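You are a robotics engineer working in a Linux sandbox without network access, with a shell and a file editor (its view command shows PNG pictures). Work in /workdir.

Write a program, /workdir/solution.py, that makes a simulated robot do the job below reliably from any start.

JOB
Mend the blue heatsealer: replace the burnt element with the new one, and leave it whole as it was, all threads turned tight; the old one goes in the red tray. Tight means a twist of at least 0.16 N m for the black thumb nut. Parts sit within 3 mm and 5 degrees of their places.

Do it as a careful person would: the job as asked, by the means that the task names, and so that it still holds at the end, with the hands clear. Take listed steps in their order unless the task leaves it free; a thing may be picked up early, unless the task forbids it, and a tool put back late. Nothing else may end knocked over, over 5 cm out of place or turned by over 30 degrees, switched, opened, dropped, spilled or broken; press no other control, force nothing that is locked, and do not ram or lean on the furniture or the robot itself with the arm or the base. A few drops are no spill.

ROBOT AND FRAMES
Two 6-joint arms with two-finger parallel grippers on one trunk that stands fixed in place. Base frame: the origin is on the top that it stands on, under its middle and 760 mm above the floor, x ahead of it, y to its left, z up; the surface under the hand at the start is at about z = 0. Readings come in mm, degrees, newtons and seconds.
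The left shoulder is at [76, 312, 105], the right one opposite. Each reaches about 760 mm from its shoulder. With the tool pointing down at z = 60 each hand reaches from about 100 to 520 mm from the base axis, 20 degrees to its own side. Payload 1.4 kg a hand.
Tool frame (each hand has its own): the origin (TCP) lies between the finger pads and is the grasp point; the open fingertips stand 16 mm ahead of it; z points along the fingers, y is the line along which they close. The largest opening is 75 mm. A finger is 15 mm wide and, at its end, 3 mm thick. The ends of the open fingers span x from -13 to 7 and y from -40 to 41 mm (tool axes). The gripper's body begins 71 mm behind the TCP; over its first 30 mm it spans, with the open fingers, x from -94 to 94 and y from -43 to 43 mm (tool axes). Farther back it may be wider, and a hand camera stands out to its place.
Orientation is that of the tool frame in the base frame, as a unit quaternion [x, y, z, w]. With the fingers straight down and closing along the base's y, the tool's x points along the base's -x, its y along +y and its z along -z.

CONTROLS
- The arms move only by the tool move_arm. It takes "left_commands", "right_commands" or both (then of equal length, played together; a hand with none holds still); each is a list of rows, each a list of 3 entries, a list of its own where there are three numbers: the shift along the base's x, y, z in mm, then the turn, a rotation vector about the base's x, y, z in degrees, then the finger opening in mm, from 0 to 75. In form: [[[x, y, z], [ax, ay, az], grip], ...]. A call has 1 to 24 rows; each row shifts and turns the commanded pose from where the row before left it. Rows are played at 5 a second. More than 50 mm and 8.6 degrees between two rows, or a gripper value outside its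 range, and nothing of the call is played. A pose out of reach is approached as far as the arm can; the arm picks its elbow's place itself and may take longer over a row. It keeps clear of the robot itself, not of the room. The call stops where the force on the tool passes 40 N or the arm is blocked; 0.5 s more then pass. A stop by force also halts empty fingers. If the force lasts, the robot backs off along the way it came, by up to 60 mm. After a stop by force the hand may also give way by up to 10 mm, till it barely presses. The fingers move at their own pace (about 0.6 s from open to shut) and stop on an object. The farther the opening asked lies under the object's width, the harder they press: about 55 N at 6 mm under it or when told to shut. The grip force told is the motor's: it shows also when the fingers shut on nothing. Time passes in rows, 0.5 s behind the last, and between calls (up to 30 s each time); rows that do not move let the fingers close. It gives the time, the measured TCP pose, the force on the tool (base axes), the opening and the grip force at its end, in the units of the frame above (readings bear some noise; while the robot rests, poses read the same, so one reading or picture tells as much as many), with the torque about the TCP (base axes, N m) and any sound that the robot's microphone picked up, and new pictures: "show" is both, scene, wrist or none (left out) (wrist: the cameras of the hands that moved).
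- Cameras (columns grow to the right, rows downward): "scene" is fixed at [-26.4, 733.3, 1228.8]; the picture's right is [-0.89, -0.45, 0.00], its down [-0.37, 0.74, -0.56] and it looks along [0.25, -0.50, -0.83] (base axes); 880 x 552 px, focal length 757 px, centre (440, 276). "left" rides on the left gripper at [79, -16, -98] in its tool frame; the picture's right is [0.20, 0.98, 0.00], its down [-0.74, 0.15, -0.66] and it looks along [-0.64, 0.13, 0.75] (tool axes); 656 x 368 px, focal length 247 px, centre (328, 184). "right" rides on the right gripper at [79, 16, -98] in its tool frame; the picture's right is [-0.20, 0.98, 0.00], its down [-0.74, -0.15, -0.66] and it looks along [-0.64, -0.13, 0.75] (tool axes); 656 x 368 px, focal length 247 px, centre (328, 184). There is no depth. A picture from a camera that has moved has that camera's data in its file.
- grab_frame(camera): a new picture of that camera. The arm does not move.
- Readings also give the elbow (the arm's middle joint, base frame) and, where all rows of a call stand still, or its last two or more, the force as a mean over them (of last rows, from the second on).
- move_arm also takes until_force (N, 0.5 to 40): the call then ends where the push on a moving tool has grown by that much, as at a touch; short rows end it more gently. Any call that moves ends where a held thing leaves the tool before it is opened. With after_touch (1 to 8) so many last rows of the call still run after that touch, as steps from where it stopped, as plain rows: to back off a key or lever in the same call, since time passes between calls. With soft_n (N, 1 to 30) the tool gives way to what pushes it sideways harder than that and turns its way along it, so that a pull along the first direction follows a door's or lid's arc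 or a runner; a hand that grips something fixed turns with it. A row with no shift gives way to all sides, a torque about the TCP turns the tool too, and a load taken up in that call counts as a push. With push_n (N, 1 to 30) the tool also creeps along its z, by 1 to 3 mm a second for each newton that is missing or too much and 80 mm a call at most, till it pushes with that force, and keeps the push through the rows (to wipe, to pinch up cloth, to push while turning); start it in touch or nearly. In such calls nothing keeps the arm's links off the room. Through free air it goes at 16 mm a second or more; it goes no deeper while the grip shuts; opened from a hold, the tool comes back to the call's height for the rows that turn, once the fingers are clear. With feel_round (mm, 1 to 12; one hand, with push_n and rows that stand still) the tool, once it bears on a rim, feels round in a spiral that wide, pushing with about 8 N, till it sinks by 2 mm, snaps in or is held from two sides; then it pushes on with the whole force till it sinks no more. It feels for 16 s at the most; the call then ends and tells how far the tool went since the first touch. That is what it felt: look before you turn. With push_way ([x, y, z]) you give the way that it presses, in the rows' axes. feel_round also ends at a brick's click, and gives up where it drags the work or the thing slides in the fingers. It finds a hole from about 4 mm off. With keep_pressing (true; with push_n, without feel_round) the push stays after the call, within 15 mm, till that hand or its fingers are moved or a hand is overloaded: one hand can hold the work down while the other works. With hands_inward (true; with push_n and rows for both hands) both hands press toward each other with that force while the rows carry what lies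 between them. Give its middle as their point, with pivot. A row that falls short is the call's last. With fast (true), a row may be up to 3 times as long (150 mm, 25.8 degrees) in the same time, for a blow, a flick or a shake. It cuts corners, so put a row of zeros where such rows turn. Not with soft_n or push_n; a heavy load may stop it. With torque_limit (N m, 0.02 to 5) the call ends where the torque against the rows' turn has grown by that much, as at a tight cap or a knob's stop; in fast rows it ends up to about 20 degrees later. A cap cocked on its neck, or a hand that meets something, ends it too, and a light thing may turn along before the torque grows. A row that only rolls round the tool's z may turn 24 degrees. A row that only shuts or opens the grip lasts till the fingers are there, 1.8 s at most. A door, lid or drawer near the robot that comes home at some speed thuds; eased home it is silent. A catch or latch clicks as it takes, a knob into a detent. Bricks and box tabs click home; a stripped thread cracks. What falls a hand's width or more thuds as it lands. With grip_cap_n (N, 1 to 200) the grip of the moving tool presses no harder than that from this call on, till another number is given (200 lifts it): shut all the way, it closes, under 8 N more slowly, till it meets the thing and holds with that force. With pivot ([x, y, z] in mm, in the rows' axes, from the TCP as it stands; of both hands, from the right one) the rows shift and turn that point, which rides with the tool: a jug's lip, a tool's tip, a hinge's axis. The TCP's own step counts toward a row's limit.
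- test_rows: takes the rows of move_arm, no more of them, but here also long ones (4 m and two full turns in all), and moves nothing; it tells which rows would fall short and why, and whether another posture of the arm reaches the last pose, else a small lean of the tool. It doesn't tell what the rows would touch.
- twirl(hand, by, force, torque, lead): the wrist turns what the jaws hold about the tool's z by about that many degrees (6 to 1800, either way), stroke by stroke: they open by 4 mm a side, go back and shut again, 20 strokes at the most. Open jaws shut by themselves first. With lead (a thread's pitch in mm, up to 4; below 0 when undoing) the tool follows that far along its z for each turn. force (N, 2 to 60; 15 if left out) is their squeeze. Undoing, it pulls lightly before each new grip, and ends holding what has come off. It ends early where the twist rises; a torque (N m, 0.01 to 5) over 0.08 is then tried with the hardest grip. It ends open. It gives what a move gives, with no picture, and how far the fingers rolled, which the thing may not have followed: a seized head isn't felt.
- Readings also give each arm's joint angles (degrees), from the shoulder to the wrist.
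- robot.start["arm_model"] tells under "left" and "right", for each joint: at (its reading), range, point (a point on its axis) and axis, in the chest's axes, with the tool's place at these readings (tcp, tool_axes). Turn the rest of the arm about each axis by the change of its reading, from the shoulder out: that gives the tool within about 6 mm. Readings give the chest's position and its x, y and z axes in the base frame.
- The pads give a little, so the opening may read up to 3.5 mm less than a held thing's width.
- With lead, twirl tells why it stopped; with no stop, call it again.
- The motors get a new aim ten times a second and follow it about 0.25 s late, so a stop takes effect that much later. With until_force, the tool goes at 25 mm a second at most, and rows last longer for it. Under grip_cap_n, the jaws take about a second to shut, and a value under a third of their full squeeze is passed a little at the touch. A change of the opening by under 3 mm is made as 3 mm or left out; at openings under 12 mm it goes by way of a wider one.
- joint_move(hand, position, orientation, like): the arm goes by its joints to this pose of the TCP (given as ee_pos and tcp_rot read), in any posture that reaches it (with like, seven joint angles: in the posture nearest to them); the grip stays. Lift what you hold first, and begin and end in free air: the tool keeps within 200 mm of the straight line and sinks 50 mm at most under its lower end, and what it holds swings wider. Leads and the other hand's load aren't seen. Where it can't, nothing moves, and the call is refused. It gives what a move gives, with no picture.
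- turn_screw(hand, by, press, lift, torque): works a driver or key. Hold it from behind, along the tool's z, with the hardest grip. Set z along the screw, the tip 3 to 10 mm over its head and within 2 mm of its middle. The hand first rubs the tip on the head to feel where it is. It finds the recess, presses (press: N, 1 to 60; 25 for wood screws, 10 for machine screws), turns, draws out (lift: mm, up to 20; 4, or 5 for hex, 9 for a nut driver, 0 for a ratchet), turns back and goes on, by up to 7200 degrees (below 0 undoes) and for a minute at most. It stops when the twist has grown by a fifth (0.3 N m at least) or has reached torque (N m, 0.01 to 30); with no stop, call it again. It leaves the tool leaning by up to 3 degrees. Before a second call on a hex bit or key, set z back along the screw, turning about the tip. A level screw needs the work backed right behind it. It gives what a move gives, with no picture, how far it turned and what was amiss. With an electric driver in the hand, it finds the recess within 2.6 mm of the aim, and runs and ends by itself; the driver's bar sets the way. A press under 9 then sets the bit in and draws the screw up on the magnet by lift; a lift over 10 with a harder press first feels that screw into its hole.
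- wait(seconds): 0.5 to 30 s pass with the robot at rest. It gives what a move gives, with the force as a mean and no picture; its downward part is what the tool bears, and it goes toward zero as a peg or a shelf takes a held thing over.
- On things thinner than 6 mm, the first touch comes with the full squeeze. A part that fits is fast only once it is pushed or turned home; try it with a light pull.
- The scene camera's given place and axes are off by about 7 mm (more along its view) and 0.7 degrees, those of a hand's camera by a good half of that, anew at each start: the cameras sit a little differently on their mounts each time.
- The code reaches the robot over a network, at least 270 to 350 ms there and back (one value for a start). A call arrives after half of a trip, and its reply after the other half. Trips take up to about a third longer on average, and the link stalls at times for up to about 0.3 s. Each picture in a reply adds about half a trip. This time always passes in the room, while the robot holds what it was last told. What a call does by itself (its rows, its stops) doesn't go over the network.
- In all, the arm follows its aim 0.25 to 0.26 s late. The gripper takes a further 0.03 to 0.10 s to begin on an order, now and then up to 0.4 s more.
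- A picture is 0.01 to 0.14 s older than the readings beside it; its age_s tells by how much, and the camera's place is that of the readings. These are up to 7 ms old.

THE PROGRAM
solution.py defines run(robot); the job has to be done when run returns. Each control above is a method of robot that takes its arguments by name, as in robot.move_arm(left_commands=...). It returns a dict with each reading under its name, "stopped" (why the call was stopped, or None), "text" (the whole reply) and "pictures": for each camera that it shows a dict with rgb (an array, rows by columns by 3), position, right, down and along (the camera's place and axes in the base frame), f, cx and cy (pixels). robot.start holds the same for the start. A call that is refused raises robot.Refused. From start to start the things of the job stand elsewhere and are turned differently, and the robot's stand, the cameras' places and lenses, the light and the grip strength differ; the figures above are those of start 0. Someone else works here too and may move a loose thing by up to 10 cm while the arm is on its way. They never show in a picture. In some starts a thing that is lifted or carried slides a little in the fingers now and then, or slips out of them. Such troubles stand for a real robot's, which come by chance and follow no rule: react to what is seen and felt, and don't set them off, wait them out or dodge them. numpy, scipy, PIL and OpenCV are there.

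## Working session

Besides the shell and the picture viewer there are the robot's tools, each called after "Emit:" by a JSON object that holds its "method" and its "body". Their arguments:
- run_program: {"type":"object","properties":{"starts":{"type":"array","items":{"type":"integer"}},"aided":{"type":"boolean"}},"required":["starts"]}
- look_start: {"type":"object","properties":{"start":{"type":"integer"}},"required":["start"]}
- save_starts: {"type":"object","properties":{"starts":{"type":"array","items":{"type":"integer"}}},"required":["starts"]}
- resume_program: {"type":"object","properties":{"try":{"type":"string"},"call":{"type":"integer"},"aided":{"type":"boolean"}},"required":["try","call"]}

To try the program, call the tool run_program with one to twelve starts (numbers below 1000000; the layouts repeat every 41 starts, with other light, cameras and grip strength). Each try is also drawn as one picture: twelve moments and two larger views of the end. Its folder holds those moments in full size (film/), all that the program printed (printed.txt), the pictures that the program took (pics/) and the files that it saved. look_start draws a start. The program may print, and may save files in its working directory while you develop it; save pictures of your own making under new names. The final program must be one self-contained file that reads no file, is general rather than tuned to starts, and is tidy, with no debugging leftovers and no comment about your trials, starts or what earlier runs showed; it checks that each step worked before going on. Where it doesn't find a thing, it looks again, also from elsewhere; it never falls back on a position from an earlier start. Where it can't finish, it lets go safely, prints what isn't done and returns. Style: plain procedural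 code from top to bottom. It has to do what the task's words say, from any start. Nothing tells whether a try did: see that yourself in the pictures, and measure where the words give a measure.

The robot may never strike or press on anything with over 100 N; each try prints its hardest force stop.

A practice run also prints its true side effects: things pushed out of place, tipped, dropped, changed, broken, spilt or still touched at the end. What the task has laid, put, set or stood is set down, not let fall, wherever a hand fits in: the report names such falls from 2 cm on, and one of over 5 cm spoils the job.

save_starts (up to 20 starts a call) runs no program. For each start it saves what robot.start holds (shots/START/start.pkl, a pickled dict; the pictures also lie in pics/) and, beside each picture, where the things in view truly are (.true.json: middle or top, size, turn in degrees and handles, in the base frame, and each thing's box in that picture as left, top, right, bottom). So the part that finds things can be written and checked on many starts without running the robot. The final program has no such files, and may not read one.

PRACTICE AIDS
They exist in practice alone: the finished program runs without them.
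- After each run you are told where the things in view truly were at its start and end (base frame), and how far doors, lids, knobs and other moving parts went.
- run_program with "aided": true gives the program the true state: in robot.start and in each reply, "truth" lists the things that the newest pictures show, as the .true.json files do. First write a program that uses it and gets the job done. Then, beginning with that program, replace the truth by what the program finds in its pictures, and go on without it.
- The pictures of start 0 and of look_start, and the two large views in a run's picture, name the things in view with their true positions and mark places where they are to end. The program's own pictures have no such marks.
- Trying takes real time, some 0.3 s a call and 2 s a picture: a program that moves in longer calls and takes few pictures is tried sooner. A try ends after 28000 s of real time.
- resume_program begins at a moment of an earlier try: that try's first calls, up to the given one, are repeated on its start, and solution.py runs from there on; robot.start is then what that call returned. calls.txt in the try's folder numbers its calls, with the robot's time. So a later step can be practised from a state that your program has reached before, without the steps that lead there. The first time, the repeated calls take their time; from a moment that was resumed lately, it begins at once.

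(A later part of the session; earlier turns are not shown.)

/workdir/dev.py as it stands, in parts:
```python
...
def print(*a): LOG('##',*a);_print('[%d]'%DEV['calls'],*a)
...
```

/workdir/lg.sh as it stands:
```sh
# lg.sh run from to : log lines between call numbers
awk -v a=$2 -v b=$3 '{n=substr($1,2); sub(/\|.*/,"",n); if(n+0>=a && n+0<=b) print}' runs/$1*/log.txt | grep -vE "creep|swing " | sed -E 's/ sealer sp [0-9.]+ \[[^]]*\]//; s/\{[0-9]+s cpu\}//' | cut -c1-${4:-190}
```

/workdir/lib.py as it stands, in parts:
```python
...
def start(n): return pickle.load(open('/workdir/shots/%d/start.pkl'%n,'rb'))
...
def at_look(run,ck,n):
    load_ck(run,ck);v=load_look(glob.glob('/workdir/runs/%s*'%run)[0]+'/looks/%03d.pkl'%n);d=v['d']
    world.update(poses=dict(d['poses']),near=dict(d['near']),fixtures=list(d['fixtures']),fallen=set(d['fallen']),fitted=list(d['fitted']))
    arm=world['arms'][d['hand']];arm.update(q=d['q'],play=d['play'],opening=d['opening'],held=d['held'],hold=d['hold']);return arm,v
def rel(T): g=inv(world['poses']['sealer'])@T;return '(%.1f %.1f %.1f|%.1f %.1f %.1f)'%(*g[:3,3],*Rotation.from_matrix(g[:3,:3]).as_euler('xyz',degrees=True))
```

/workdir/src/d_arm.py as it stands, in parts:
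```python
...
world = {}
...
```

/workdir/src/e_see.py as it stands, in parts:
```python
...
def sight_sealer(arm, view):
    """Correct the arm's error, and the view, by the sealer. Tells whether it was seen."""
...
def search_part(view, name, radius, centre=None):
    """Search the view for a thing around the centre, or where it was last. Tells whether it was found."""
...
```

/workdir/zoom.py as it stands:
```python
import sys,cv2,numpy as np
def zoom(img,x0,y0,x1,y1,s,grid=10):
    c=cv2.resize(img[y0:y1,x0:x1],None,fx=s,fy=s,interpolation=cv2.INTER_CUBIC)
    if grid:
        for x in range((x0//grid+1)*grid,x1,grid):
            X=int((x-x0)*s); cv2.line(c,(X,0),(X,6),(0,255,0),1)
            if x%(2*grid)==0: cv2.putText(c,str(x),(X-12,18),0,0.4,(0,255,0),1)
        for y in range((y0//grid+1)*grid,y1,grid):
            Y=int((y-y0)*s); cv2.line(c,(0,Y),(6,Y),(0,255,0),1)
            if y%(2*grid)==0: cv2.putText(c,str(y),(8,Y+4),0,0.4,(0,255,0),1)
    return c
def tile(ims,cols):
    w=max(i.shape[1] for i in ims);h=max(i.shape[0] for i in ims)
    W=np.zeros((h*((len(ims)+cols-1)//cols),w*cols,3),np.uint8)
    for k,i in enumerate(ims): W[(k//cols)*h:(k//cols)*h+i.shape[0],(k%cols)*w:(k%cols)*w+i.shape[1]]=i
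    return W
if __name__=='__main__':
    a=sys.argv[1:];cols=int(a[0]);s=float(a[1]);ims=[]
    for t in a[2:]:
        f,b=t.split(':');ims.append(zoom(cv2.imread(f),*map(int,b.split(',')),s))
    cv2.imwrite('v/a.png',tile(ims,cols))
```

Emit:
{"method": "run_program", "body": {"starts": [300,301,302,303,304,305,306,307,308,309,310,311], "aided": true}}

```text
start 300: the program ran to its end; ended at 1458 s after 770 calls; force stops 0; side effects: none; picture: runs/050_start300/film.png
truly, at the start (base frame, mm): element middle [210.0, -130.0, 18.0], turned -90.0 degrees; brown element cover middle [350.0, 38.0, 65.0], turned -90.0 degrees; clamp frame middle [350.0, 38.0, 68.0], turned -90.0 degrees; black thumb nut middle [350.0, 152.0, 73.0], turned -90.0 degrees; black thumb nut middle [350.0, -76.0, 73.0], turned -90.0 degrees; burnt element middle [350.0, 38.0, 64.0], turned -90.0 degrees; scrap tray top [390.0, -270.0, 4.0], turned 0.0 degrees; blue heatsealer middle [344.0, 154.0, 167.0], turned -90.0 degrees; red tray middle [390.0, -270.0, 11.0], turned 0.0 degrees; leaflet middle [687.0, -6.0, 133.0], turned -100.0 degrees; bead basin middle [726.0, 406.0, 36.0], turned -84.0 degrees; bag of mixed beads middle [726.0, 406.0, 20.0], turned 90.0 degrees; bag of mixed beads middle [737.0, 424.0, 55.0], turned 140.0 degrees
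truly, at the end (base frame, mm): element middle [350.0, 37.0, 64.0], turned -90.0 degrees; brown element cover middle [350.0, 37.0, 65.0], turned -90.0 degrees; clamp frame middle [349.0, 37.0, 68.0], turned -90.0 degrees; black thumb nut middle [350.0, 152.0, 73.0], turned -76.0 degrees; black thumb nut middle [350.0, -76.0, 73.0], turned -45.0 degrees; burnt element middle [389.0, -266.0, 8.0], turned -180.0 degrees; scrap tray top [391.0, -266.0, 4.0], turned 0.0 degrees; red tray middle [391.0, -266.0, 11.0], turned 0.0 degrees; filled white mailer middle [377.0, 841.0, 23.0], turned 90.0 degrees; blue heatsealer middle [344.0, 153.0, 167.0], turned -90.0 degrees
[156] INJECT drop hinge nut 27/36 (137.8 87.9 17.4|0.1 0.2 -140.6)
[158] trouble: the hinge nut slipped out of the fingers
[201] INJECT drop cover 9/15 (21.2 62.6 69.0|-0.0 0.2 8.5)
[203] trouble: the cover slipped out of the fingers
[238] INJECT drop burnt element 30/47 (-196.2 17.1 67.3|-0.0 0.2 -56.6)
[240] trouble: the burnt element slipped out of the fingers
[323] INJECT drop cover 8/15 (22.2 55.7 71.6|0.0 0.0 8.0)
[325] trouble: the cover slipped out of the fingers
[643] the end nut is tight at a reading of 0.36 N m
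[768] the hinge nut is tight at a reading of 0.36 N m
[770] ALL DONE

start 301: the program ran to its end; ended at 1345 s after 717 calls; force stops 0; side effects: none; picture: runs/050_start301/film.png
truly, at the start (base frame, mm): element middle [260.0, -130.0, 18.0], turned -90.0 degrees; brown element cover middle [400.0, 38.0, 65.0], turned -90.0 degrees; clamp frame middle [400.0, 38.0, 68.0], turned -90.0 degrees; black thumb nut middle [400.0, -76.0, 73.0], turned -90.0 degrees; scrap tray top [440.0, -270.0, 4.0], turned 0.0 degrees; red tray middle [440.0, -270.0, 11.0], turned 0.0 degrees; blue heatsealer middle [394.0, 154.0, 167.0], turned -90.0 degrees; leaflet middle [710.0, -30.0, 133.0], turned -91.0 degrees; filled white mailer middle [427.0, 841.0, 23.0], turned 90.0 degrees
truly, at the end (base frame, mm): element middle [400.0, 37.0, 64.0], turned -90.0 degrees; brown element cover middle [400.0, 38.0, 65.0], turned -90.0 degrees; clamp frame middle [399.0, 38.0, 68.0], turned -90.0 degrees; black thumb nut middle [400.0, 152.0, 73.0], turned -81.0 degrees; black thumb nut middle [400.0, -76.0, 73.0], turned -76.0 degrees; burnt element middle [440.0, -271.0, 8.0], turned -180.0 degrees; scrap tray top [440.0, -270.0, 4.0], turned 0.0 degrees; red tray middle [440.0, -270.0, 11.0], turned 0.0 degrees; filled white mailer middle [427.0, 841.0, 23.0], turned 90.0 degrees; blue heatsealer middle [394.0, 153.0, 167.0], turned -90.0 degrees
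[91] INJECT drop end nut 10/24 (-181.2 -18.0 20.8|-0.0 -0.0 -18.4)
[93] trouble: the end nut slipped out of the fingers
[162] INJECT drop hinge nut 16/34 (146.9 88.5 45.2|0.4 0.2 -100.4)
[164] trouble: the hinge nut slipped out of the fingers
[202] INJECT drop cover 19/25 (31.8 180.7 24.4|0.5 0.1 0.2)
[204] trouble: the cover slipped out of the fingers
[350] INJECT drop frame 3/20 (81.0 153.0 13.4|0.6 1.4 -0.2)
[352] trouble: the frame slipped out of the fingers
[527] the end nut is tight at a reading of 0.35 N m
[715] the hinge nut is tight at a reading of 0.35 N m
[717] ALL DONE

start 302: the program did not end by itself; ended at 480 s after 223 calls; force stops 0; side effects: none; picture: runs/050_start302/film.png
truly, at the start (base frame, mm): element middle [260.0, -130.0, 18.0], turned -90.0 degrees; brown element cover middle [400.0, 38.0, 65.0], turned -90.0 degrees; clamp frame middle [400.0, 38.0, 68.0], turned -90.0 degrees; black thumb nut middle [400.0, 152.0, 73.0], turned -90.0 degrees; black thumb nut middle [400.0, -76.0, 73.0], turned -90.0 degrees; burnt element middle [400.0, 38.0, 64.0], turned -90.0 degrees; scrap tray top [440.0, -270.0, 4.0], turned 0.0 degrees; red tray middle [440.0, -270.0, 11.0], turned 0.0 degrees; blue heatsealer middle [394.0, 154.0, 167.0], turned -90.0 degrees; leaflet middle [687.0, 15.0, 133.0], turned -87.0 degrees; filled white mailer middle [427.0, 841.0, 23.0], turned 90.0 degrees
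truly, at the end (base frame, mm): element middle [260.0, -130.0, 18.0], turned -90.0 degrees; brown element cover middle [301.0, 78.0, 5.0], turned -90.0 degrees; clamp frame middle [232.0, 132.0, 6.0], turned -90.0 degrees; black thumb nut middle [304.0, 225.0, 8.0], turned -174.0 degrees; black thumb nut middle [390.0, -153.0, 8.0], turned -14.0 degrees; burnt element middle [396.0, -195.0, 4.0], turned -162.0 degrees; scrap tray top [440.0, -270.0, 4.0], turned 0.0 degrees; red tray middle [440.0, -270.0, 11.0], turned 0.0 degrees; blue heatsealer middle [394.0, 153.0, 167.0], turned -90.0 degrees; leaflet middle [687.0, 15.0, 133.0], turned -87.0 degrees; filled white mailer middle [427.0, 841.0, 23.0], turned 90.0 degrees
[215] INJECT drop burnt element 36/47 (-234.5 1.3 42.1|-0.1 0.0 -68.3)
[217] trouble: the burnt element slipped out of the fingers

start 303: the program ran to its end; ended at 2129 s after 591 calls; force stops 0; side effects: none; picture: runs/050_start303/film.png
truly, at the start (base frame, mm): element middle [210.0, -130.0, 18.0], turned -90.0 degrees; brown element cover middle [350.0, 38.0, 65.0], turned -90.0 degrees; clamp frame middle [350.0, 38.0, 68.0], turned -90.0 degrees; black thumb nut middle [350.0, 152.0, 73.0], turned -90.0 degrees; black thumb nut middle [350.0, -76.0, 73.0], turned -90.0 degrees; burnt element middle [350.0, 38.0, 64.0], turned -90.0 degrees; scrap tray top [390.0, -270.0, 4.0], turned 0.0 degrees; blue heatsealer middle [344.0, 154.0, 167.0], turned -90.0 degrees; red tray middle [390.0, -270.0, 11.0], turned 0.0 degrees; leaflet middle [620.0, 21.0, 133.0], turned -105.0 degrees; bead basin middle [726.0, 406.0, 36.0], turned -84.0 degrees; bag of mixed beads middle [726.0, 406.0, 20.0], turned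 90.0 degrees; bag of mixed beads middle [737.0, 424.0, 55.0], turned 140.0 degrees
truly, at the end (base frame, mm): element middle [210.0, -130.0, 18.0], turned -90.0 degrees; brown element cover middle [247.0, 78.0, 5.0], turned -90.0 degrees; clamp frame middle [182.0, 132.0, 6.0], turned -90.0 degrees; black thumb nut middle [265.0, 208.0, 8.0], turned 159.0 degrees; black thumb nut middle [338.0, -153.0, 8.0], turned -9.0 degrees; burnt element middle [335.0, 32.0, 66.0], turned -91.0 degrees; scrap tray top [390.0, -270.0, 4.0], turned 0.0 degrees; red tray middle [390.0, -270.0, 11.0], turned 0.0 degrees; blue heatsealer middle [344.0, 153.0, 167.0], turned -90.0 degrees
[141] INJECT drop hinge nut 31/36 (156.8 90.7 15.9|0.2 -0.3 -152.3)
[143] trouble: the hinge nut slipped out of the fingers
[168] trouble: the hinge nut did not stay where it was put
[187] INJECT drop frame 10/20 (42.2 79.5 68.5|0.2 0.8 0.1)
[189] trouble: the frame slipped out of the fingers
[255] INJECT drop burnt element 2/47 (-5.4 2.4 89.4|0.2 0.3 -1.9)
[257] trouble: the burnt element slipped out of the fingers
[307] trouble: the burnt element is nowhere to be seen
[353] trouble: the burnt element is nowhere to be seen
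[403] trouble: the burnt element is nowhere to be seen
[449] trouble: the burnt element is nowhere to be seen
[499] trouble: the burnt element is nowhere to be seen
[545] trouble: the burnt element is nowhere to be seen
[591] trouble: the burnt element is nowhere to be seen
[591] NOT DONE 5

start 304: the program ran to its end; ended at 1253 s after 643 calls; force stops 0; side effects: none; picture: runs/050_start304/film.png
truly, at the start (base frame, mm): element middle [260.0, -130.0, 18.0], turned -90.0 degrees; brown element cover middle [400.0, 38.0, 65.0], turned -90.0 degrees; clamp frame middle [400.0, 38.0, 68.0], turned -90.0 degrees; black thumb nut middle [400.0, 152.0, 73.0], turned -90.0 degrees; black thumb nut middle [400.0, -76.0, 73.0], turned -90.0 degrees; burnt element middle [400.0, 38.0, 64.0], turned -90.0 degrees; scrap tray top [440.0, -270.0, 4.0], turned 0.0 degrees; red tray middle [440.0, -270.0, 11.0], turned 0.0 degrees; blue heatsealer middle [394.0, 154.0, 167.0], turned -90.0 degrees; leaflet middle [729.0, -45.0, 133.0], turned -91.0 degrees; filled white mailer middle [427.0, 841.0, 23.0], turned 90.0 degrees
truly, at the end (base frame, mm): element middle [400.0, 38.0, 64.0], turned -90.0 degrees; brown element cover middle [400.0, 38.0, 65.0], turned -90.0 degrees; clamp frame middle [400.0, 38.0, 68.0], turned -90.0 degrees; black thumb nut middle [400.0, 152.0, 73.0], turned 18.0 degrees; black thumb nut middle [400.0, -76.0, 73.0], turned -36.0 degrees; burnt element middle [441.0, -270.0, 8.0], turned -180.0 degrees; scrap tray top [440.0, -270.0, 4.0], turned 0.0 degrees; red tray middle [440.0, -270.0, 11.0], turned 0.0 degrees; filled white mailer middle [427.0, 841.0, 23.0], turned 90.0 degrees; blue heatsealer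 middle [394.0, 153.0, 167.0], turned -90.0 degrees
[135] INJECT drop hinge nut 15/36 (142.3 81.9 52.6|0.2 0.1 -88.0)
[137] trouble: the hinge nut slipped out of the fingers
[263] INJECT drop cover 14/25 (19.5 112.2 26.7|0.1 -0.1 0.3)
[265] trouble: the cover slipped out of the fingers
[326] INJECT drop frame 9/20 (51.5 97.9 28.6|0.2 0.6 -0.2)
[328] trouble: the frame slipped out of the fingers
[516] the end nut is tight at a reading of 0.35 N m
[536] INJECT drop hinge nut 21/23 (115.8 19.9 91.4|-0.3 -0.1 -100.1)
[538] trouble: the hinge nut slipped out of the fingers
[642] the hinge nut is tight at a reading of 0.40 N m
[643] ALL DONE

start 305: the program ran to its end; ended at 1332 s after 671 calls; force stops 0; side effects: none; picture: runs/050_start305/film.png
truly, at the start (base frame, mm): element middle [210.0, -180.0, 18.0], turned -90.0 degrees; brown element cover middle [350.0, -12.0, 65.0], turned -90.0 degrees; clamp frame middle [350.0, -12.0, 68.0], turned -90.0 degrees; black thumb nut middle [350.0, 102.0, 73.0], turned -90.0 degrees; black thumb nut middle [350.0, -126.0, 73.0], turned -90.0 degrees; burnt element middle [350.0, -12.0, 64.0], turned -90.0 degrees; scrap tray top [390.0, -320.0, 4.0], turned 0.0 degrees; red tray middle [390.0, -320.0, 11.0], turned 0.0 degrees; blue heatsealer middle [344.0, 104.0, 167.0], turned -90.0 degrees; leaflet middle [644.0, -76.0, 133.0], turned -94.0 degrees; bead basin middle [726.0, 356.0, 36.0], turned -84.0 degrees; bag of mixed beads middle [726.0, 356.0, 20.0], turned 90.0 degrees
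truly, at the end (base frame, mm): element middle [350.0, -12.0, 64.0], turned -90.0 degrees; brown element cover middle [351.0, -12.0, 65.0], turned -90.0 degrees; clamp frame middle [350.0, -12.0, 68.0], turned -90.0 degrees; black thumb nut middle [350.0, 102.0, 73.0], turned -162.0 degrees; black thumb nut middle [350.0, -126.0, 73.0], turned 94.0 degrees; burnt element middle [392.0, -320.0, 8.0], turned 180.0 degrees; scrap tray top [390.0, -320.0, 4.0], turned 0.0 degrees; red tray middle [390.0, -320.0, 11.0], turned 0.0 degrees; filled white mailer middle [377.0, 791.0, 23.0], turned 90.0 degrees
[69] INJECT drop end nut 9/28 (-167.8 -16.2 35.7|-0.1 -0.2 -1.0)
[71] trouble: the end nut slipped out of the fingers
[169] INJECT drop frame 11/20 (47.6 90.6 61.3|1.2 0.7 -0.3)
[171] trouble: the frame slipped out of the fingers
[212] INJECT drop cover 2/12 (6.0 7.5 84.5|-0.2 -0.2 -0.3)
[214] trouble: the cover slipped out of the fingers
[268] INJECT drop new element 1/22 (-166.3 137.5 28.5|-0.9 -0.4 -0.2)
[270] trouble: the new element slipped out of the fingers
[541] the end nut is tight at a reading of 0.38 N m
[669] the hinge nut is tight at a reading of 0.38 N m
[671] ALL DONE

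start 306: the program ran to its end; ended at 2028 s after 1304 calls; force stops 0; side effects: none; picture: runs/050_start306/film.png
truly, at the start (base frame, mm): element middle [260.0, -130.0, 18.0], turned -90.0 degrees; brown element cover middle [400.0, 38.0, 65.0], turned -90.0 degrees; clamp frame middle [400.0, 38.0, 68.0], turned -90.0 degrees; black thumb nut middle [400.0, 152.0, 73.0], turned -90.0 degrees; black thumb nut middle [400.0, -76.0, 73.0], turned -90.0 degrees; burnt element middle [400.0, 38.0, 64.0], turned -90.0 degrees; scrap tray top [440.0, -270.0, 4.0], turned 0.0 degrees; red tray middle [440.0, -270.0, 11.0], turned 0.0 degrees; blue heatsealer middle [394.0, 154.0, 167.0], turned -90.0 degrees; leaflet middle [719.0, -68.0, 133.0], turned -93.0 degrees; filled white mailer middle [427.0, 841.0, 23.0], turned 90.0 degrees
truly, at the end (base frame, mm): element middle [401.0, 38.0, 64.0], turned -90.0 degrees; brown element cover middle [401.0, 38.0, 65.0], turned 90.0 degrees; clamp frame middle [400.0, 38.0, 68.0], turned -90.0 degrees; black thumb nut middle [304.0, 224.0, 8.0], turned -91.0 degrees; black thumb nut middle [400.0, -76.0, 73.0], turned -74.0 degrees; burnt element middle [440.0, -275.0, 8.0], turned -178.0 degrees; scrap tray top [440.0, -272.0, 4.0], turned 3.0 degrees; blue heatsealer middle [394.0, 153.0, 167.0], turned -90.0 degrees; red tray middle [440.0, -272.0, 11.0], turned 3.0 degrees; leaflet middle [719.0, -68.0, 133.0], turned -93.0 degrees; filled white mailer middle [427.0, 841.0, 23.0], turned 90.0 degrees
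[208] INJECT drop cover 6/12 (16.8 44.8 72.9|0.3 0.3 0.1)
[210] trouble: the cover slipped out of the fingers
[252] INJECT drop burnt element 15/47 (-92.6 23.3 80.4|-0.1 0.2 -27.2)
[254] trouble: the burnt element slipped out of the fingers
[275] trouble: the fingers missed the burnt element
[284] trouble: the fingers missed the burnt element
[408] INJECT drop cover 4/28 (-165.8 178.1 27.4|0.3 -0.2 -0.8)
[410] trouble: the cover slipped out of the fingers
[538] INJECT drop end nut 8/11 (-136.7 3.1 91.6|0.1 -0.1 -60.2)
[540] trouble: the end nut slipped out of the fingers
[555] trouble: the end nut has to be gripped anew
[570] trouble: the end nut has to be gripped anew
[577] trouble: the end nut did not stay where it was put
[587] trouble: the end nut has to be gripped anew
[595] trouble: the end nut did not stay where it was put
[696] trouble: the end nut does not sit right
[844] trouble: the end nut does not sit right
[1168] trouble: the end nut does not go on
[1304] trouble: the end nut did not stay where it was put
[1304] NOT DONE 9

start 307: the program ran to its end; ended at 1346 s after 677 calls; force stops 0; side effects: none; picture: runs/050_start307/film.png
truly, at the start (base frame, mm): element middle [260.0, -130.0, 18.0], turned -90.0 degrees; brown element cover middle [400.0, 38.0, 65.0], turned -90.0 degrees; clamp frame middle [400.0, 38.0, 68.0], turned -90.0 degrees; black thumb nut middle [400.0, 152.0, 73.0], turned -90.0 degrees; black thumb nut middle [400.0, -76.0, 73.0], turned -90.0 degrees; burnt element middle [400.0, 38.0, 64.0], turned -90.0 degrees; scrap tray top [440.0, -270.0, 4.0], turned 0.0 degrees; red tray middle [440.0, -270.0, 11.0], turned 0.0 degrees; blue heatsealer middle [394.0, 154.0, 167.0], turned -90.0 degrees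; leaflet middle [728.0, -58.0, 133.0], turned -93.0 degrees; filled white mailer middle [427.0, 841.0, 23.0], turned 90.0 degrees
truly, at the end (base frame, mm): element middle [401.0, 38.0, 64.0], turned 90.0 degrees; brown element cover middle [400.0, 39.0, 65.0], turned -90.0 degrees; clamp frame middle [401.0, 38.0, 68.0], turned -90.0 degrees; black thumb nut middle [400.0, 152.0, 73.0], turned -69.0 degrees; black thumb nut middle [400.0, -76.0, 73.0], turned -40.0 degrees; burnt element middle [442.0, -267.0, 8.0], turned 179.0 degrees; scrap tray top [441.0, -266.0, 4.0], turned 0.0 degrees; red tray middle [441.0, -266.0, 11.0], turned 0.0 degrees; filled white mailer middle [427.0, 841.0, 23.0], turned 90.0 degrees; blue heatsealer middle [394.0, 153.0, 167.0], turned -90.0 degrees
[184] INJECT drop frame 11/20 (47.1 89.5 54.7|0.3 0.9 0.1)
[186] trouble: the frame slipped out of the fingers
[237] INJECT drop burnt element 39/47 (-256.0 -9.1 66.0|0.0 0.4 -74.1)
[239] trouble: the burnt element slipped out of the fingers
[269] INJECT drop new element 14/22 (-64.3 52.9 69.2|-0.2 0.2 0.2)
[271] trouble: the new element slipped out of the fingers
[288] trouble: the new element has to be gripped anew
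[419] INJECT drop frame 8/24 (61.7 154.8 19.9|0.2 1.1 0.4)
[421] trouble: the frame slipped out of the fingers
[573] the end nut is tight at a reading of 0.42 N m
[675] the hinge nut is tight at a reading of 0.37 N m
[677] ALL DONE

start 308: the program ran to its end; ended at 1758 s after 953 calls; force stops 0; side effects: none; picture: runs/050_start308/film.png
truly, at the start (base frame, mm): element middle [260.0, -130.0, 18.0], turned -90.0 degrees; brown element cover middle [400.0, 38.0, 65.0], turned -90.0 degrees; clamp frame middle [400.0, 38.0, 68.0], turned -90.0 degrees; black thumb nut middle [400.0, 152.0, 73.0], turned -90.0 degrees; black thumb nut middle [400.0, -76.0, 73.0], turned -90.0 degrees; burnt element middle [400.0, 38.0, 64.0], turned -90.0 degrees; scrap tray top [440.0, -270.0, 4.0], turned 0.0 degrees; red tray middle [440.0, -270.0, 11.0], turned 0.0 degrees; blue heatsealer middle [394.0, 154.0, 167.0], turned -90.0 degrees; leaflet middle [627.0, 9.0, 133.0], turned -87.0 degrees; filled white mailer middle [427.0, 841.0, 23.0], turned 90.0 degrees
truly, at the end (base frame, mm): element middle [431.0, 38.0, 64.0], turned -81.0 degrees; brown element cover middle [431.0, 38.0, 65.0], turned 99.0 degrees; clamp frame middle [431.0, 37.0, 68.0], turned -81.0 degrees; black thumb nut middle [413.0, 150.0, 73.0], turned -115.0 degrees; black thumb nut middle [449.0, -75.0, 73.0], turned 0.0 degrees; burnt element middle [441.0, -271.0, 8.0], turned -180.0 degrees; scrap tray top [440.0, -270.0, 4.0], turned 0.0 degrees; red tray middle [440.0, -270.0, 11.0], turned 0.0 degrees; filled white mailer middle [427.0, 841.0, 23.0], turned 90.0 degrees
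[63] INJECT drop end nut 18/27 (-198.1 27.8 10.8|0.5 0.2 -32.7)
[65] trouble: the end nut slipped out of the fingers
[146] trouble: the hinge nut slipped out of the fingers
[225] INJECT drop new element 22/23 (-7.1 7.8 88.3|0.4 0.3 0.2)
[227] trouble: the new element slipped out of the fingers
[249] trouble: the new element has to be gripped anew
[250] trouble: the new element slipped out of the fingers
[334] INJECT drop cover 12/25 (22.0 127.4 21.8|0.4 -0.0 -0.3)
[336] trouble: the cover slipped out of the fingers
[359] trouble: the cover slipped out of the fingers
[532] trouble: the cover did not stay where it was put
[554] trouble: the cover has to be gripped anew
[587] trouble: the cover slipped out of the fingers
[823] the end nut is tight at a reading of 0.36 N m
[951] the hinge nut is tight at a reading of 0.37 N m
[953] ALL DONE

start 309: the program ran to its end; ended at 1267 s after 646 calls; force stops 0; side effects: none; picture: runs/050_start309/film.png
truly, at the start (base frame, mm): element middle [210.0, -80.0, 18.0], turned -90.0 degrees; brown element cover middle [350.0, 88.0, 65.0], turned -90.0 degrees; clamp frame middle [350.0, 88.0, 68.0], turned -90.0 degrees; black thumb nut middle [350.0, 202.0, 73.0], turned -90.0 degrees; black thumb nut middle [350.0, -26.0, 73.0], turned -90.0 degrees; burnt element middle [350.0, 88.0, 64.0], turned -90.0 degrees; scrap tray top [390.0, -220.0, 4.0], turned 0.0 degrees; red tray middle [390.0, -220.0, 11.0], turned 0.0 degrees; blue heatsealer middle [344.0, 204.0, 167.0], turned -90.0 degrees; bead basin middle [726.0, 456.0, 36.0], turned -84.0 degrees; bag of mixed beads middle [726.0, 456.0, 20.0], turned 90.0 degrees; bag of mixed beads middle [737.0, 474.0, 55.0], turned 140.0 degrees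; leaflet middle [681.0, 31.0, 133.0], turned -89.0 degrees
truly, at the end (base frame, mm): element middle [350.0, 87.0, 64.0], turned -90.0 degrees; brown element cover middle [351.0, 88.0, 65.0], turned -90.0 degrees; clamp frame middle [351.0, 87.0, 68.0], turned -90.0 degrees; black thumb nut middle [350.0, 202.0, 73.0], turned -64.0 degrees; black thumb nut middle [350.0, -26.0, 73.0], turned -102.0 degrees; burnt element middle [391.0, -225.0, 10.0], turned 180.0 degrees; scrap tray top [390.0, -220.0, 4.0], turned 0.0 degrees; red tray middle [390.0, -220.0, 11.0], turned 0.0 degrees; blue heatsealer middle [344.0, 203.0, 167.0], turned -90.0 degrees; filled white mailer middle [377.0, 891.0, 23.0], turned 90.0 degrees
[82] INJECT drop end nut 15/26 (-195.6 28.3 10.7|0.2 0.2 -16.6)
[84] trouble: the end nut slipped out of the fingers
[176] INJECT drop frame 11/20 (47.0 88.9 58.0|0.7 1.1 0.1)
[178] trouble: the frame slipped out of the fingers
[239] INJECT drop burnt element 25/47 (-160.3 23.7 90.8|0.1 0.2 -46.6)
[241] trouble: the burnt element slipped out of the fingers
[377] INJECT drop frame 2/24 (86.5 170.4 10.9|-0.1 1.4 0.2)
[379] trouble: the frame slipped out of the fingers
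[536] the end nut is tight at a reading of 0.38 N m
[644] the hinge nut is tight at a reading of 0.39 N m
[646] ALL DONE

start 310: the program ran to its end; ended at 1621 s after 802 calls; force stops 1, the hardest at 40 N; side effects: none; picture: runs/050_start310/film.png
truly, at the start (base frame, mm): element middle [260.0, -130.0, 18.0], turned -90.0 degrees; brown element cover middle [400.0, 38.0, 65.0], turned -90.0 degrees; clamp frame middle [400.0, 38.0, 68.0], turned -90.0 degrees; black thumb nut middle [400.0, 152.0, 73.0], turned -90.0 degrees; black thumb nut middle [400.0, -76.0, 73.0], turned -90.0 degrees; scrap tray top [440.0, -270.0, 4.0], turned 0.0 degrees; red tray middle [440.0, -270.0, 11.0], turned 0.0 degrees; blue heatsealer middle [394.0, 154.0, 167.0], turned -90.0 degrees; leaflet middle [657.0, 18.0, 133.0], turned -80.0 degrees; filled white mailer middle [427.0, 841.0, 23.0], turned 90.0 degrees
truly, at the end (base frame, mm): element middle [401.0, 39.0, 64.0], turned -90.0 degrees; brown element cover middle [401.0, 37.0, 65.0], turned -90.0 degrees; clamp frame middle [400.0, 38.0, 68.0], turned 90.0 degrees; black thumb nut middle [400.0, 152.0, 73.0], turned -64.0 degrees; black thumb nut middle [400.0, -76.0, 73.0], turned -66.0 degrees; burnt element middle [439.0, -270.0, 8.0], turned -180.0 degrees; scrap tray top [440.0, -270.0, 4.0], turned 0.0 degrees; red tray middle [440.0, -270.0, 11.0], turned 0.0 degrees; filled white mailer middle [427.0, 841.0, 23.0], turned 90.0 degrees
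[75] trouble: the end nut slipped out of the fingers
[202] INJECT drop burnt element 6/47 (-34.9 10.7 81.8|0.2 0.6 -10.2)
[204] trouble: the burnt element slipped out of the fingers
[251] INJECT drop new element 12/22 (-80.3 66.3 65.9|0.1 -0.0 -0.1)
[253] trouble: the new element slipped out of the fingers
[270] trouble: the fingers missed the new element
[300] trouble: the new element slipped out of the fingers
[318] trouble: the new element has to be gripped anew
[395] INJECT drop cover 5/14 (27.0 77.7 69.4|-0.1 0.8 -4.5)
[397] trouble: the cover slipped out of the fingers
[477] INJECT drop frame 13/20 (32.7 61.4 111.8|0.3 0.9 -0.3)
[479] trouble: the frame slipped out of the fingers
[495] trouble: the frame has to be gripped anew
[679] the end nut is tight at a reading of 0.34 N m
[800] the hinge nut is tight at a reading of 0.38 N m
[802] ALL DONE

start 311: the program ran to its end; ended at 1664 s after 1001 calls; force stops 0; side effects: none; picture: runs/050_start311/film.png
truly, at the start (base frame, mm): element middle [260.0, -80.0, 18.0], turned -90.0 degrees; brown element cover middle [400.0, 88.0, 65.0], turned -90.0 degrees; clamp frame middle [400.0, 88.0, 68.0], turned -90.0 degrees; black thumb nut middle [400.0, 202.0, 73.0], turned -90.0 degrees; black thumb nut middle [400.0, -26.0, 73.0], turned -90.0 degrees; burnt element middle [400.0, 88.0, 64.0], turned -90.0 degrees; scrap tray top [440.0, -220.0, 4.0], turned 0.0 degrees; blue heatsealer middle [394.0, 204.0, 167.0], turned -90.0 degrees; red tray middle [440.0, -220.0, 11.0], turned 0.0 degrees; leaflet middle [649.0, 60.0, 133.0], turned -97.0 degrees
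truly, at the end (base frame, mm): element middle [401.0, 88.0, 64.0], turned -90.0 degrees; brown element cover middle [402.0, 88.0, 65.0], turned -90.0 degrees; clamp frame middle [401.0, 88.0, 68.0], turned -90.0 degrees; black thumb nut middle [400.0, 202.0, 73.0], turned -55.0 degrees; black thumb nut middle [401.0, -26.0, 73.0], turned -169.0 degrees; burnt element middle [442.0, -221.0, 8.0], turned 180.0 degrees; scrap tray top [440.0, -220.0, 4.0], turned 0.0 degrees; red tray middle [440.0, -220.0, 11.0], turned 0.0 degrees; blue heatsealer middle [394.0, 203.0, 167.0], turned -90.0 degrees; filled white mailer middle [427.0, 891.0, 23.0], turned 90.0 degrees
[184] INJECT drop frame 3/20 (8.1 19.1 84.2|0.9 1.3 0.1)
[186] trouble: the frame slipped out of the fingers
[249] INJECT drop burnt element 20/47 (-125.9 26.3 91.6|0.0 -0.4 -36.8)
[251] trouble: the burnt element slipped out of the fingers
[387] INJECT drop frame 11/20 (41.7 80.3 65.4|1.1 1.0 -0.6)
[389] trouble: the frame slipped out of the fingers
[474] INJECT drop end nut 6/11 (-152.6 4.6 76.2|0.2 -0.1 -56.6)
[476] trouble: the end nut slipped out of the fingers
[758] trouble: the end nut does not go on
[894] the end nut is tight at a reading of 0.39 N m
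[999] the hinge nut is tight at a reading of 0.35 N m
[1001] ALL DONE
```

```bash
cd /workdir; tail -12 runs/050_start302/log.txt | cut -c1-220; cat runs/050_start302/printed.txt | tail -20; tail -4 runs/050_start302/calls.txt; ls -la runs/050_start302 runs/050_start302/looks | tail -8; free -m
```

```text
[206|441]   look 35 sealer sp 2.0 [ 1.  -0.6  0.5 -0.   0.4  0.1] 0.88 n272
[206|441]     check burnt element True 0.91 n165 (0.6 -0.1 59.6|0.1 -0.3 0.2) [([400.0, 38.0, 64.0], -90.0, 0)]
[208|444]   look 36 sealer sp 2.0 [ 0.1  0.1 -0.1  0.1  0.1 -0.2] 0.87 n268
[208|444]     check burnt element True 0.91 n160 (0.4 -0.3 59.7|-0.0 -0.3 0.3) [([400.0, 38.0, 64.0], -90.0, 0)]
[213|451]   look 37 sealer sp 1.9 [-0.5  0.4 -0.6  0.   0.   0.1] 0.92 n114
[213|451]     held burnt element 0.89 n94 (-0.5 -1.9 80.4|-0.4 -0.2 0.1) slid [-0.5 -0.5  0.3  0.   0.  -0. ] [([402.0, 37.0, 84.0], -90.0, 0)]
[213|451]   took burnt element opening 10.8 {7 calls}
[215|462] ## INJECT drop burnt element 36/47 (-234.5 1.3 42.1|-0.1 0.0 -68.3)
[217|464] ## trouble: the burnt element slipped out of the fingers
[221|470]   look 38 sealer sp 2.1 [-0.6  0.2  0.6 -0.2 -0.1  0.1] 0.98 n277
[221|470]     SEARCH burnt element (-232.4 3.6 -0.9|-0.4 0.3 108.0) [([396.0, -195.0, 4.0], -162.0, 0)] {6s cpu}
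[223|480]   look 39 sealer sp 2.2 [ 1.5 -0.4 -0.3 -0.   0.2  0.2] 0.98 n103
[215] INJECT drop burnt element 36/47 (-234.5 1.3 42.1|-0.1 0.0 -68.3)
[217] trouble: the burnt element slipped out of the fingers
220 468.8 s move_arm
221 469.9 s move_arm
222 478.6 s move_arm
223 479.6 s move_arm
-rw-r--r-- 1 agent agent 332900 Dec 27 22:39 032.pkl
-rw-r--r-- 1 agent agent 305054 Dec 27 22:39 033.pkl
-rw-r--r-- 1 agent agent 323891 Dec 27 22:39 034.pkl
-rw-r--r-- 1 agent agent 341502 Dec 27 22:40 035.pkl
-rw-r--r-- 1 agent agent 334809 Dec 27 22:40 036.pkl
-rw-r--r-- 1 agent agent 336764 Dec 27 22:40 037.pkl
-rw-r--r-- 1 agent agent 326189 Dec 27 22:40 038.pkl
-rw-r--r-- 1 agent agent 316539 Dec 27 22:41 039.pkl
               total        used        free      shared  buff/cache   available
Mem:            3984         312        3738          13         114        3671
Swap:              0           0           0
```

```bash
cd /workdir; sh lg.sh 050_start303 250 280 | grep -v "look "; echo; sh lg.sh 050_start306 530 720 | grep -v "look " | cut -c1-170
```

```text
[254|577]     held burnt element 0.89 n91 (-0.7 0.6 79.6|0.2 0.2 0.0) slid [-0.6 -0.6  0.5 -0.1 -0.  -0.2] [([349.0, 37.0, 83.0], -90.0, 0)]
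[254|577]   took burnt element opening 10.8 {15 calls}
[255|580] ## INJECT drop burnt element 2/47 (-5.4 2.4 89.4|0.2 0.3 -1.9)
[257|582] ## trouble: the burnt element slipped out of the fingers
[259|585]     SEARCH burnt element None [([335.0, 32.0, 66.0], -91.0, 90)] 
[261|594]     SEARCH burnt element None [([335.0, 32.0, 66.0], -91.0, 90)] 
[263|604]     SEARCH burnt element None [([335.0, 32.0, 66.0], -91.0, 90)] 
[265|612]     SEARCH burnt element None [([335.0, 32.0, 66.0], -91.0, 90)] 
[267|620]     SEARCH burnt element (12.3 123.8 5.4|90.0 0.1 -0.1) [([335.0, 32.0, 66.0], -91.0, 90)] 
[269|628]     SEARCH burnt element (53.5 113.3 12.4|108.3 2.0 -179.0) [([335.0, 32.0, 66.0], -91.0, 90)] 
[271|639]     SEARCH burnt element None [([335.0, 32.0, 66.0], -91.0, 90)] 
[273|649]     SEARCH burnt element None [([335.0, 32.0, 66.0], -91.0, 90)] 
[275|658]     SEARCH burnt element None [([335.0, 32.0, 66.0], -91.0, 90)] 
[277|666]     SEARCH burnt element None [([335.0, 32.0, 66.0], -91.0, 90)] 
[279|676]     SEARCH burnt element None [([335.0, 32.0, 66.0], -91.0, 90)] 

[530|1022]     check end nut True 0.84 n50 (-189.9 9.8 -0.2|0.1 -0.1 -66.3) [([304.0, 224.0, 8.0], -91.0, 0), ([390.0, -153.0, 8.0], -4.0, 0)]
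[532|1025]     check end nut True 0.87 n54 (-190.1 9.9 -0.0|0.1 0.0 -66.3) [([304.0, 224.0, 8.0], -91.0, 0), ([390.0, -153.0, 8.0], -4.0, 0)]
[537|1032]     held end nut 1.00 n42 (-190.5 9.8 8.0|-0.1 0.1 -66.4) slid [-0.6 -0.4  1.3  0.   0.   0. ] [([304.0, 224.0, 8.0], -91.0, 0), ([391.0, -152.0, 15.0], -4.0, 
[537|1032]   took end nut opening 24.6 {7 calls}
[538|1036] ## INJECT drop end nut 8/11 (-136.7 3.1 91.6|0.1 -0.1 -60.2)
[540|1039] ## trouble: the end nut slipped out of the fingers
[542|1042]   span -57 123
[544|1045]     SEARCH end nut (-253.7 1.8 15.5|178.7 -4.6 15.4) [([304.0, 224.0, 8.0], -91.0, 0), ([397.0, -215.0, 8.0], -3.0, 180)] 
[546|1054]     SEARCH end nut (-254.0 1.6 15.0|-177.4 2.7 -164.2) [([304.0, 224.0, 8.0], -91.0, 0), ([397.0, -215.0, 8.0], -3.0, 180)] 
[546|1054]   grip end nut x -0 pitch 171 at (-254.0 1.6 15.0|-179.3 3.7 163.8) 
[548|1069]     check end nut True 0.73 n42 (-254.4 2.6 14.9|-179.4 3.6 163.8) [([304.0, 224.0, 8.0], -91.0, 0), ([397.0, -215.0, 8.0], -3.0, 180)]
[550|1072]     check end nut True 0.64 n40 (-254.0 2.8 15.0|-179.2 3.4 163.8) [([304.0, 224.0, 8.0], -91.0, 0), ([397.0, -215.0, 8.0], -3.0, 180)]
[555|1079]     held end nut 0.66 n33 (-253.6 1.3 20.0|-179.9 3.3 163.8) slid [-0.8 -0.5  0.6 -0.   0.   0. ] [([304.0, 224.0, 8.0], -91.0, 0), ([399.0, -216.0, 13.0], -2.
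[555|1079]   took end nut opening 24.1 {7 calls}
[555|1079] ## trouble: the end nut has to be gripped anew
[556|1085]   carried to (-190.0 20.0 19.3|180.0 53.7 144.4) at (-191.2 20.5 30.7|179.9 53.2 144.2) {1 calls}
[557|1086]     held end nut 0.53 n33 (-191.9 19.1 31.5|179.9 53.5 143.9) slid [0. 0. 0. 0. 0. 0.] [([304.0, 224.0, 8.0], -91.0, 0), ([384.0, -150.0, 27.0], -27.0, 130)]
[562|1094]     check end nut True 0.62 n37 (-191.6 23.3 14.1|180.0 53.7 144.2) [([304.0, 224.0, 8.0], -91.0, 0), ([387.0, -142.0, 8.0], -21.0, 180)]
[562|1094]   released {3 calls}
[562|1094]   span -57 123
[562|1094]   grip end nut x -7 pitch 136 at (-191.6 23.3 14.1|180.0 53.7 144.3)
[562|1094]   plan 4
[564|1100]     check end nut False 0.62 n42 (-189.5 21.5 17.6|-179.9 53.7 144.2) [([304.0, 224.0, 8.0], -91.0, 0), ([387.0, -142.0, 8.0], -21.0, 180)]
[564|1100]     check end nut True 0.65 n44 (-190.1 22.0 18.5|-179.6 53.8 144.2) [([304.0, 224.0, 8.0], -91.0, 0), ([387.0, -142.0, 8.0], -21.0, 180)]
[566|1102]     check end nut True 0.69 n45 (-190.4 22.0 18.1|-179.6 53.8 144.2) [([304.0, 224.0, 8.0], -91.0, 0), ([387.0, -142.0, 8.0], -21.0, 180)]
[570|1109]     held end nut 0.66 n33 (-189.7 21.6 22.3|-179.8 53.6 143.9) slid [ 1.3  0.1  2.4 -0.1 -0.   0. ] [([304.0, 224.0, 8.0], -91.0, 0), ([386.0, -142.0, 14.0], -
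[570|1109]   took end nut opening 24.1 {6 calls}
[570|1109] ## trouble: the end nut has to be gripped anew
[571|1113]   carried to (-190.0 20.0 12.6|-180.0 88.7 144.4) at (-191.5 20.9 27.5|-173.1 88.2 151.1) {1 calls}
[572|1114]     held end nut 0.53 n26 (-191.1 21.0 27.4|-172.3 88.2 151.9) slid [0. 0. 0. 0. 0. 0.] [([304.0, 224.0, 8.0], -91.0, 0), ([388.0, -142.0, 28.0], -23.0, 146)]
[577|1122]     check end nut False 0.52 n37 (-189.9 20.0 10.4|176.5 89.0 140.8) [([304.0, 224.0, 8.0], -91.0, 0), ([391.0, -139.0, 8.0], -21.0, 180)]
[577|1122]     check end nut False 0.52 n39 (-189.9 19.9 10.2|12.5 89.7 -23.0) [([304.0, 224.0, 8.0], -91.0, 0), ([391.0, -139.0, 8.0], -21.0, 180)]
[577|1122]     SEARCH end nut (-179.1 11.2 17.3|-179.5 -1.0 82.7) [([304.0, 224.0, 8.0], -91.0, 0), ([391.0, -139.0, 8.0], -21.0, 180)] 
[577|1122] ## trouble: the end nut did not stay where it was put
[579|1131]   span -57 123
[579|1131]   grip end nut x 8 pitch 147 at (-179.1 11.2 17.3|179.9 -1.1 115.4) 
[581|1139]     check end nut True 0.84 n68 (-177.4 10.9 17.8|-180.0 -1.2 115.4) [([304.0, 224.0, 8.0], -91.0, 0), ([391.0, -139.0, 8.0], -21.0, 180)]
[583|1142]     check end nut True 0.88 n70 (-177.4 11.3 17.8|180.0 -1.2 115.4) [([304.0, 224.0, 8.0], -91.0, 0), ([391.0, -139.0, 8.0], -21.0, 180)]
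[587|1149]     held end nut 0.87 n44 (-176.8 10.6 25.7|179.9 -1.2 115.4) slid [-0.2  0.1  0.8 -0.2  0.  -0. ] [([304.0, 224.0, 8.0], -91.0, 0), ([391.0, -138.0, 17.0], -2
[587|1149]   took end nut opening 24.1 {6 calls}
[587|1149] ## trouble: the end nut has to be gripped anew
[589|1158]   carried to (-235.0 10.0 17.3|180.0 -68.1 47.1) at (-235.8 8.1 32.3|179.8 -67.4 47.5) {2 calls}
[590|1160]     held end nut 0.87 n48 (-235.8 8.2 32.4|179.8 -67.3 47.6) slid [ 0.3 -0.3 -0.1 -0.  -0.   0. ] [([304.0, 224.0, 8.0], -91.0, 0), ([387.0, -193.0, 26.0], -11
[595|1167]     check end nut False 0.06 n6 (-235.0 10.9 22.2|-179.6 -68.2 46.9) [([304.0, 224.0, 8.0], -91.0, 0), ([375.0, -175.0, 8.0], -82.0, 180)]
[595|1167]     check end nut False 0.57 n43 (-219.4 17.1 32.1|-179.5 -67.2 46.9) [([304.0, 224.0, 8.0], -91.0, 0), ([375.0, -175.0, 8.0], -82.0, 180)]
[595|1167]     SEARCH end nut (-212.5 24.4 1.1|0.1 -0.2 155.7) [([304.0, 224.0, 8.0], -91.0, 0), ([375.0, -175.0, 8.0], -82.0, 180)] 
[595|1167] ## trouble: the end nut did not stay where it was put
[597|1176]   span -57 123
[597|1176]   grip end nut x -1 pitch 10 at (-212.5 24.4 1.1|-0.2 0.1 -68.7)
[597|1176]   plan 4
[599|1182]     check end nut True 0.72 n42 (-213.6 28.6 0.3|-0.2 -0.1 -68.7) [([304.0, 224.0, 8.0], -91.0, 0), ([375.0, -175.0, 8.0], -82.0, 180)]
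[601|1184]     check end nut True 0.68 n43 (-213.6 28.4 0.1|-0.2 0.2 -68.7) [([304.0, 224.0, 8.0], -91.0, 0), ([375.0, -175.0, 8.0], -82.0, 180)]
[605|1191]     held end nut 0.86 n35 (-213.7 27.2 6.6|-0.1 0.1 -68.7) slid [ 1.3 -0.1 -1.  -0.1  0.   0. ] [([304.0, 224.0, 8.0], -91.0, 0), ([376.0, -175.0, 16.0], -83.0
[605|1191]   took end nut opening 24.1 {6 calls}
[606|1196]   carried to (-114.0 0.0 83.5|0.0 0.0 -57.2) at (-113.7 -1.0 93.1|0.1 -0.5 -57.4) {1 calls}
[608|1199]     held end nut 0.86 n35 (-113.7 0.9 81.8|-0.3 0.4 -57.1) slid [ 0.3 -0.1 -0.4 -0.2 -0.   0. ] [([304.0, 224.0, 8.0], -91.0, 0), ([401.0, -75.0, 92.0], -71.0,
[613|1205]     held end nut 0.84 n34 (-113.3 -0.3 79.2|-0.0 -0.2 -57.2) slid [ 0.  -0.  -0.  -0.2  0.  -0. ] [([304.0, 224.0, 8.0], -91.0, 0), ([403.0, -75.0, 90.0], -71.
[626|1220]     held end nut 0.86 n35 (-114.3 0.2 75.0|-0.1 -0.4 -57.1) slid [ 0.2 -0.1 -0.2 -0.2  0.  -0. ] [([304.0, 224.0, 8.0], -91.0, 0), ([402.0, -76.0, 86.0], -71.0
[641|1237]     held end nut 0.93 n38 (-113.7 -0.9 74.7|-0.1 -0.3 -57.2) slid [ 0.1 -0.1 -0.1 -0.2  0.  -0. ] [([304.0, 224.0, 8.0], -91.0, 0), ([402.0, -75.0, 86.0], -72.
[655|1253]     held end nut 0.93 n37 (-112.4 -0.2 74.9|-0.0 -0.5 -57.3) slid [-0.   0.   0.  -0.1  0.   0. ] [([304.0, 224.0, 8.0], -91.0, 0), ([402.0, -74.0, 86.0], -72.
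[666|1266]     held end nut 0.91 n37 (-114.6 0.1 75.0|0.0 -0.1 -57.2) slid [-0.  0.  0.  0.  0.  0.] [([304.0, 224.0, 8.0], -91.0, 0), ([402.0, -76.0, 86.0], -72.0, 179)]
[680|1282]     held end nut 0.88 n36 (-113.1 -1.7 74.7|-0.1 -0.5 -57.3) slid [ 0.2 -0.1 -0.2 -0.1  0.  -0. ] [([304.0, 224.0, 8.0], -91.0, 0), ([403.0, -75.0, 86.0], -72.
[689|1293]     held end nut 0.86 n34 (-114.9 2.4 68.8|0.0 0.4 -57.0) slid [-0.2  0.1  0.3 -0.1  0.   0. ] [([304.0, 224.0, 8.0], -91.0, 0), ([400.0, -76.0, 79.0], -71.0, 
[689|1293]   sink (7.0, 7.0) True {73 calls} 
[693|1298]     held end nut 0.86 n34 (-114.6 1.7 70.0|0.0 0.4 -57.1) slid [-0.3  0.   0.2  0.   0.   0. ] [([304.0, 224.0, 8.0], -91.0, 0), ([400.0, -76.0, 80.0], -72.0, 
[693|1298]   sink (4.8, 4.8) True {4 calls}
[696|1303]     check end nut False 0.47 n30 (-116.0 5.5 69.3|-0.1 0.2 -57.1) [([304.0, 224.0, 8.0], -91.0, 0), ([400.0, -76.0, 73.0], -71.0, 180)]
[696|1303]     check end nut True 0.62 n36 (-116.4 7.0 68.6|0.4 0.2 -57.1) [([304.0, 224.0, 8.0], -91.0, 0), ([400.0, -76.0, 73.0], -71.0, 180)]
[696|1303]   released {3 calls}
[696|1303] ## trouble: the end nut does not sit right
[696|1303]   span -57 123
[696|1303]   grip end nut x -1 pitch 10 at (-116.4 7.0 68.6|0.4 0.2 -56.9)
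[698|1306]     check end nut False 0.56 n33 (-116.5 7.2 68.3|0.5 0.3 -56.9) [([304.0, 224.0, 8.0], -91.0, 0), ([400.0, -76.0, 73.0], -71.0, 180)]
[698|1306]     check end nut True 0.85 n51 (-115.4 4.0 64.8|0.6 2.1 -56.9) [([304.0, 224.0, 8.0], -91.0, 0), ([400.0, -76.0, 73.0], -71.0, 180)]
[700|1309]     check end nut True 0.80 n52 (-115.9 4.2 64.0|0.7 2.3 -56.9) [([304.0, 224.0, 8.0], -91.0, 0), ([400.0, -76.0, 73.0], -71.0, 180)]
[705|1316]     held end nut 0.79 n34 (-114.8 1.5 70.5|-0.0 -0.0 -57.0) slid [ 2.6 -0.2  0.5 -0.   0.   0. ] [([304.0, 224.0, 8.0], -91.0, 0), ([400.0, -76.0, 82.0], -71.0
[705|1316]   took end nut opening 24.1 {7 calls}
[706|1319]   carried to (-114.0 0.0 83.5|0.0 0.0 -57.2) at (-113.7 -0.5 92.8|-0.1 -0.3 -57.1) {1 calls}
[708|1322]     held end nut 0.82 n35 (-114.1 -0.2 79.9|-0.1 0.3 -57.2) slid [ 0.2 -0.1 -0.2 -0.   0.  -0. ] [([304.0, 224.0, 8.0], -91.0, 0), ([402.0, -76.0, 91.0], -72.0
[709|1323]     held end nut 0.79 n34 (-114.0 -0.4 79.4|-0.1 0.3 -57.2) slid [ 0.3 -0.  -0.3 -0.   0.  -0. ] [([304.0, 224.0, 8.0], -91.0, 0), ([402.0, -76.0, 91.0], -72.0
[718|1334]     held end nut 0.79 n34 (-113.6 -0.1 74.1|-0.0 -0.1 -57.3) slid [ 0.  -0.1 -0.  -0.1  0.  -0. ] [([304.0, 224.0, 8.0], -91.0, 0), ([401.0, -75.0, 86.0], -72.
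[718|1334]   sink (7.0, 7.0) True {9 calls}
```

```bash
cd /workdir; cat > t70.py <<'E'
from lib import *
import resource,time,tracemalloc
arm,v=at_look('050_start302','5',39)
print('sealer',sight_sealer(arm,v),resource.getrusage(0).ru_maxrss/1e3)
name='burnt element';t=time.time();tracemalloc.start()
print(search_part(v,name,50,world['poses'][name][:3,3]),rel(world['poses'][name]),time.time()-t,resource.getrusage(0).ru_maxrss/1e3,tracemalloc.get_traced_memory())
E
timeout 300 python t70.py; echo rc $?; dmesg 2>/dev/null | tail -5; cat /sys/fs/cgroup/memory.max /sys/fs/cgroup/memory.events /sys/fs/cgroup/memory.peak 2>/dev/null; ls runs/050_start302; for r in runs/050_*; do echo $r $(stat -c %y $r/ck_0.pkl | cut -c12-19) $(stat -c %y $r/log.txt | cut -c12-19); done
```

```text
sealer True 156.652
True (-231.6 6.0 11.2|-179.9 -0.1 107.7) 6.842174768447876 720.088 (53194560, 563212777)
rc 0
calls.txt
ck_0.pkl
ck_1.pkl
ck_2.pkl
ck_3.pkl
ck_4.pkl
ck_5.pkl
film
film.png
joints.txt
log.txt
looks
pics
printed.txt
solution.py
runs/050_start300 22:29:40 23:03:01
runs/050_start301 22:30:18 23:00:32
runs/050_start302 22:30:23 22:41:01
runs/050_start303 22:30:15 23:20:36
runs/050_start304 22:30:01 22:58:50
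runs/050_start305 22:29:55 22:59:48
runs/050_start306 22:29:57 23:17:18
runs/050_start307 22:29:39 23:00:25
runs/050_start308 22:30:24 23:10:54
runs/050_start309 22:30:01 22:59:31
runs/050_start310 22:29:41 23:05:51
runs/050_start311 22:29:38 23:08:19
```

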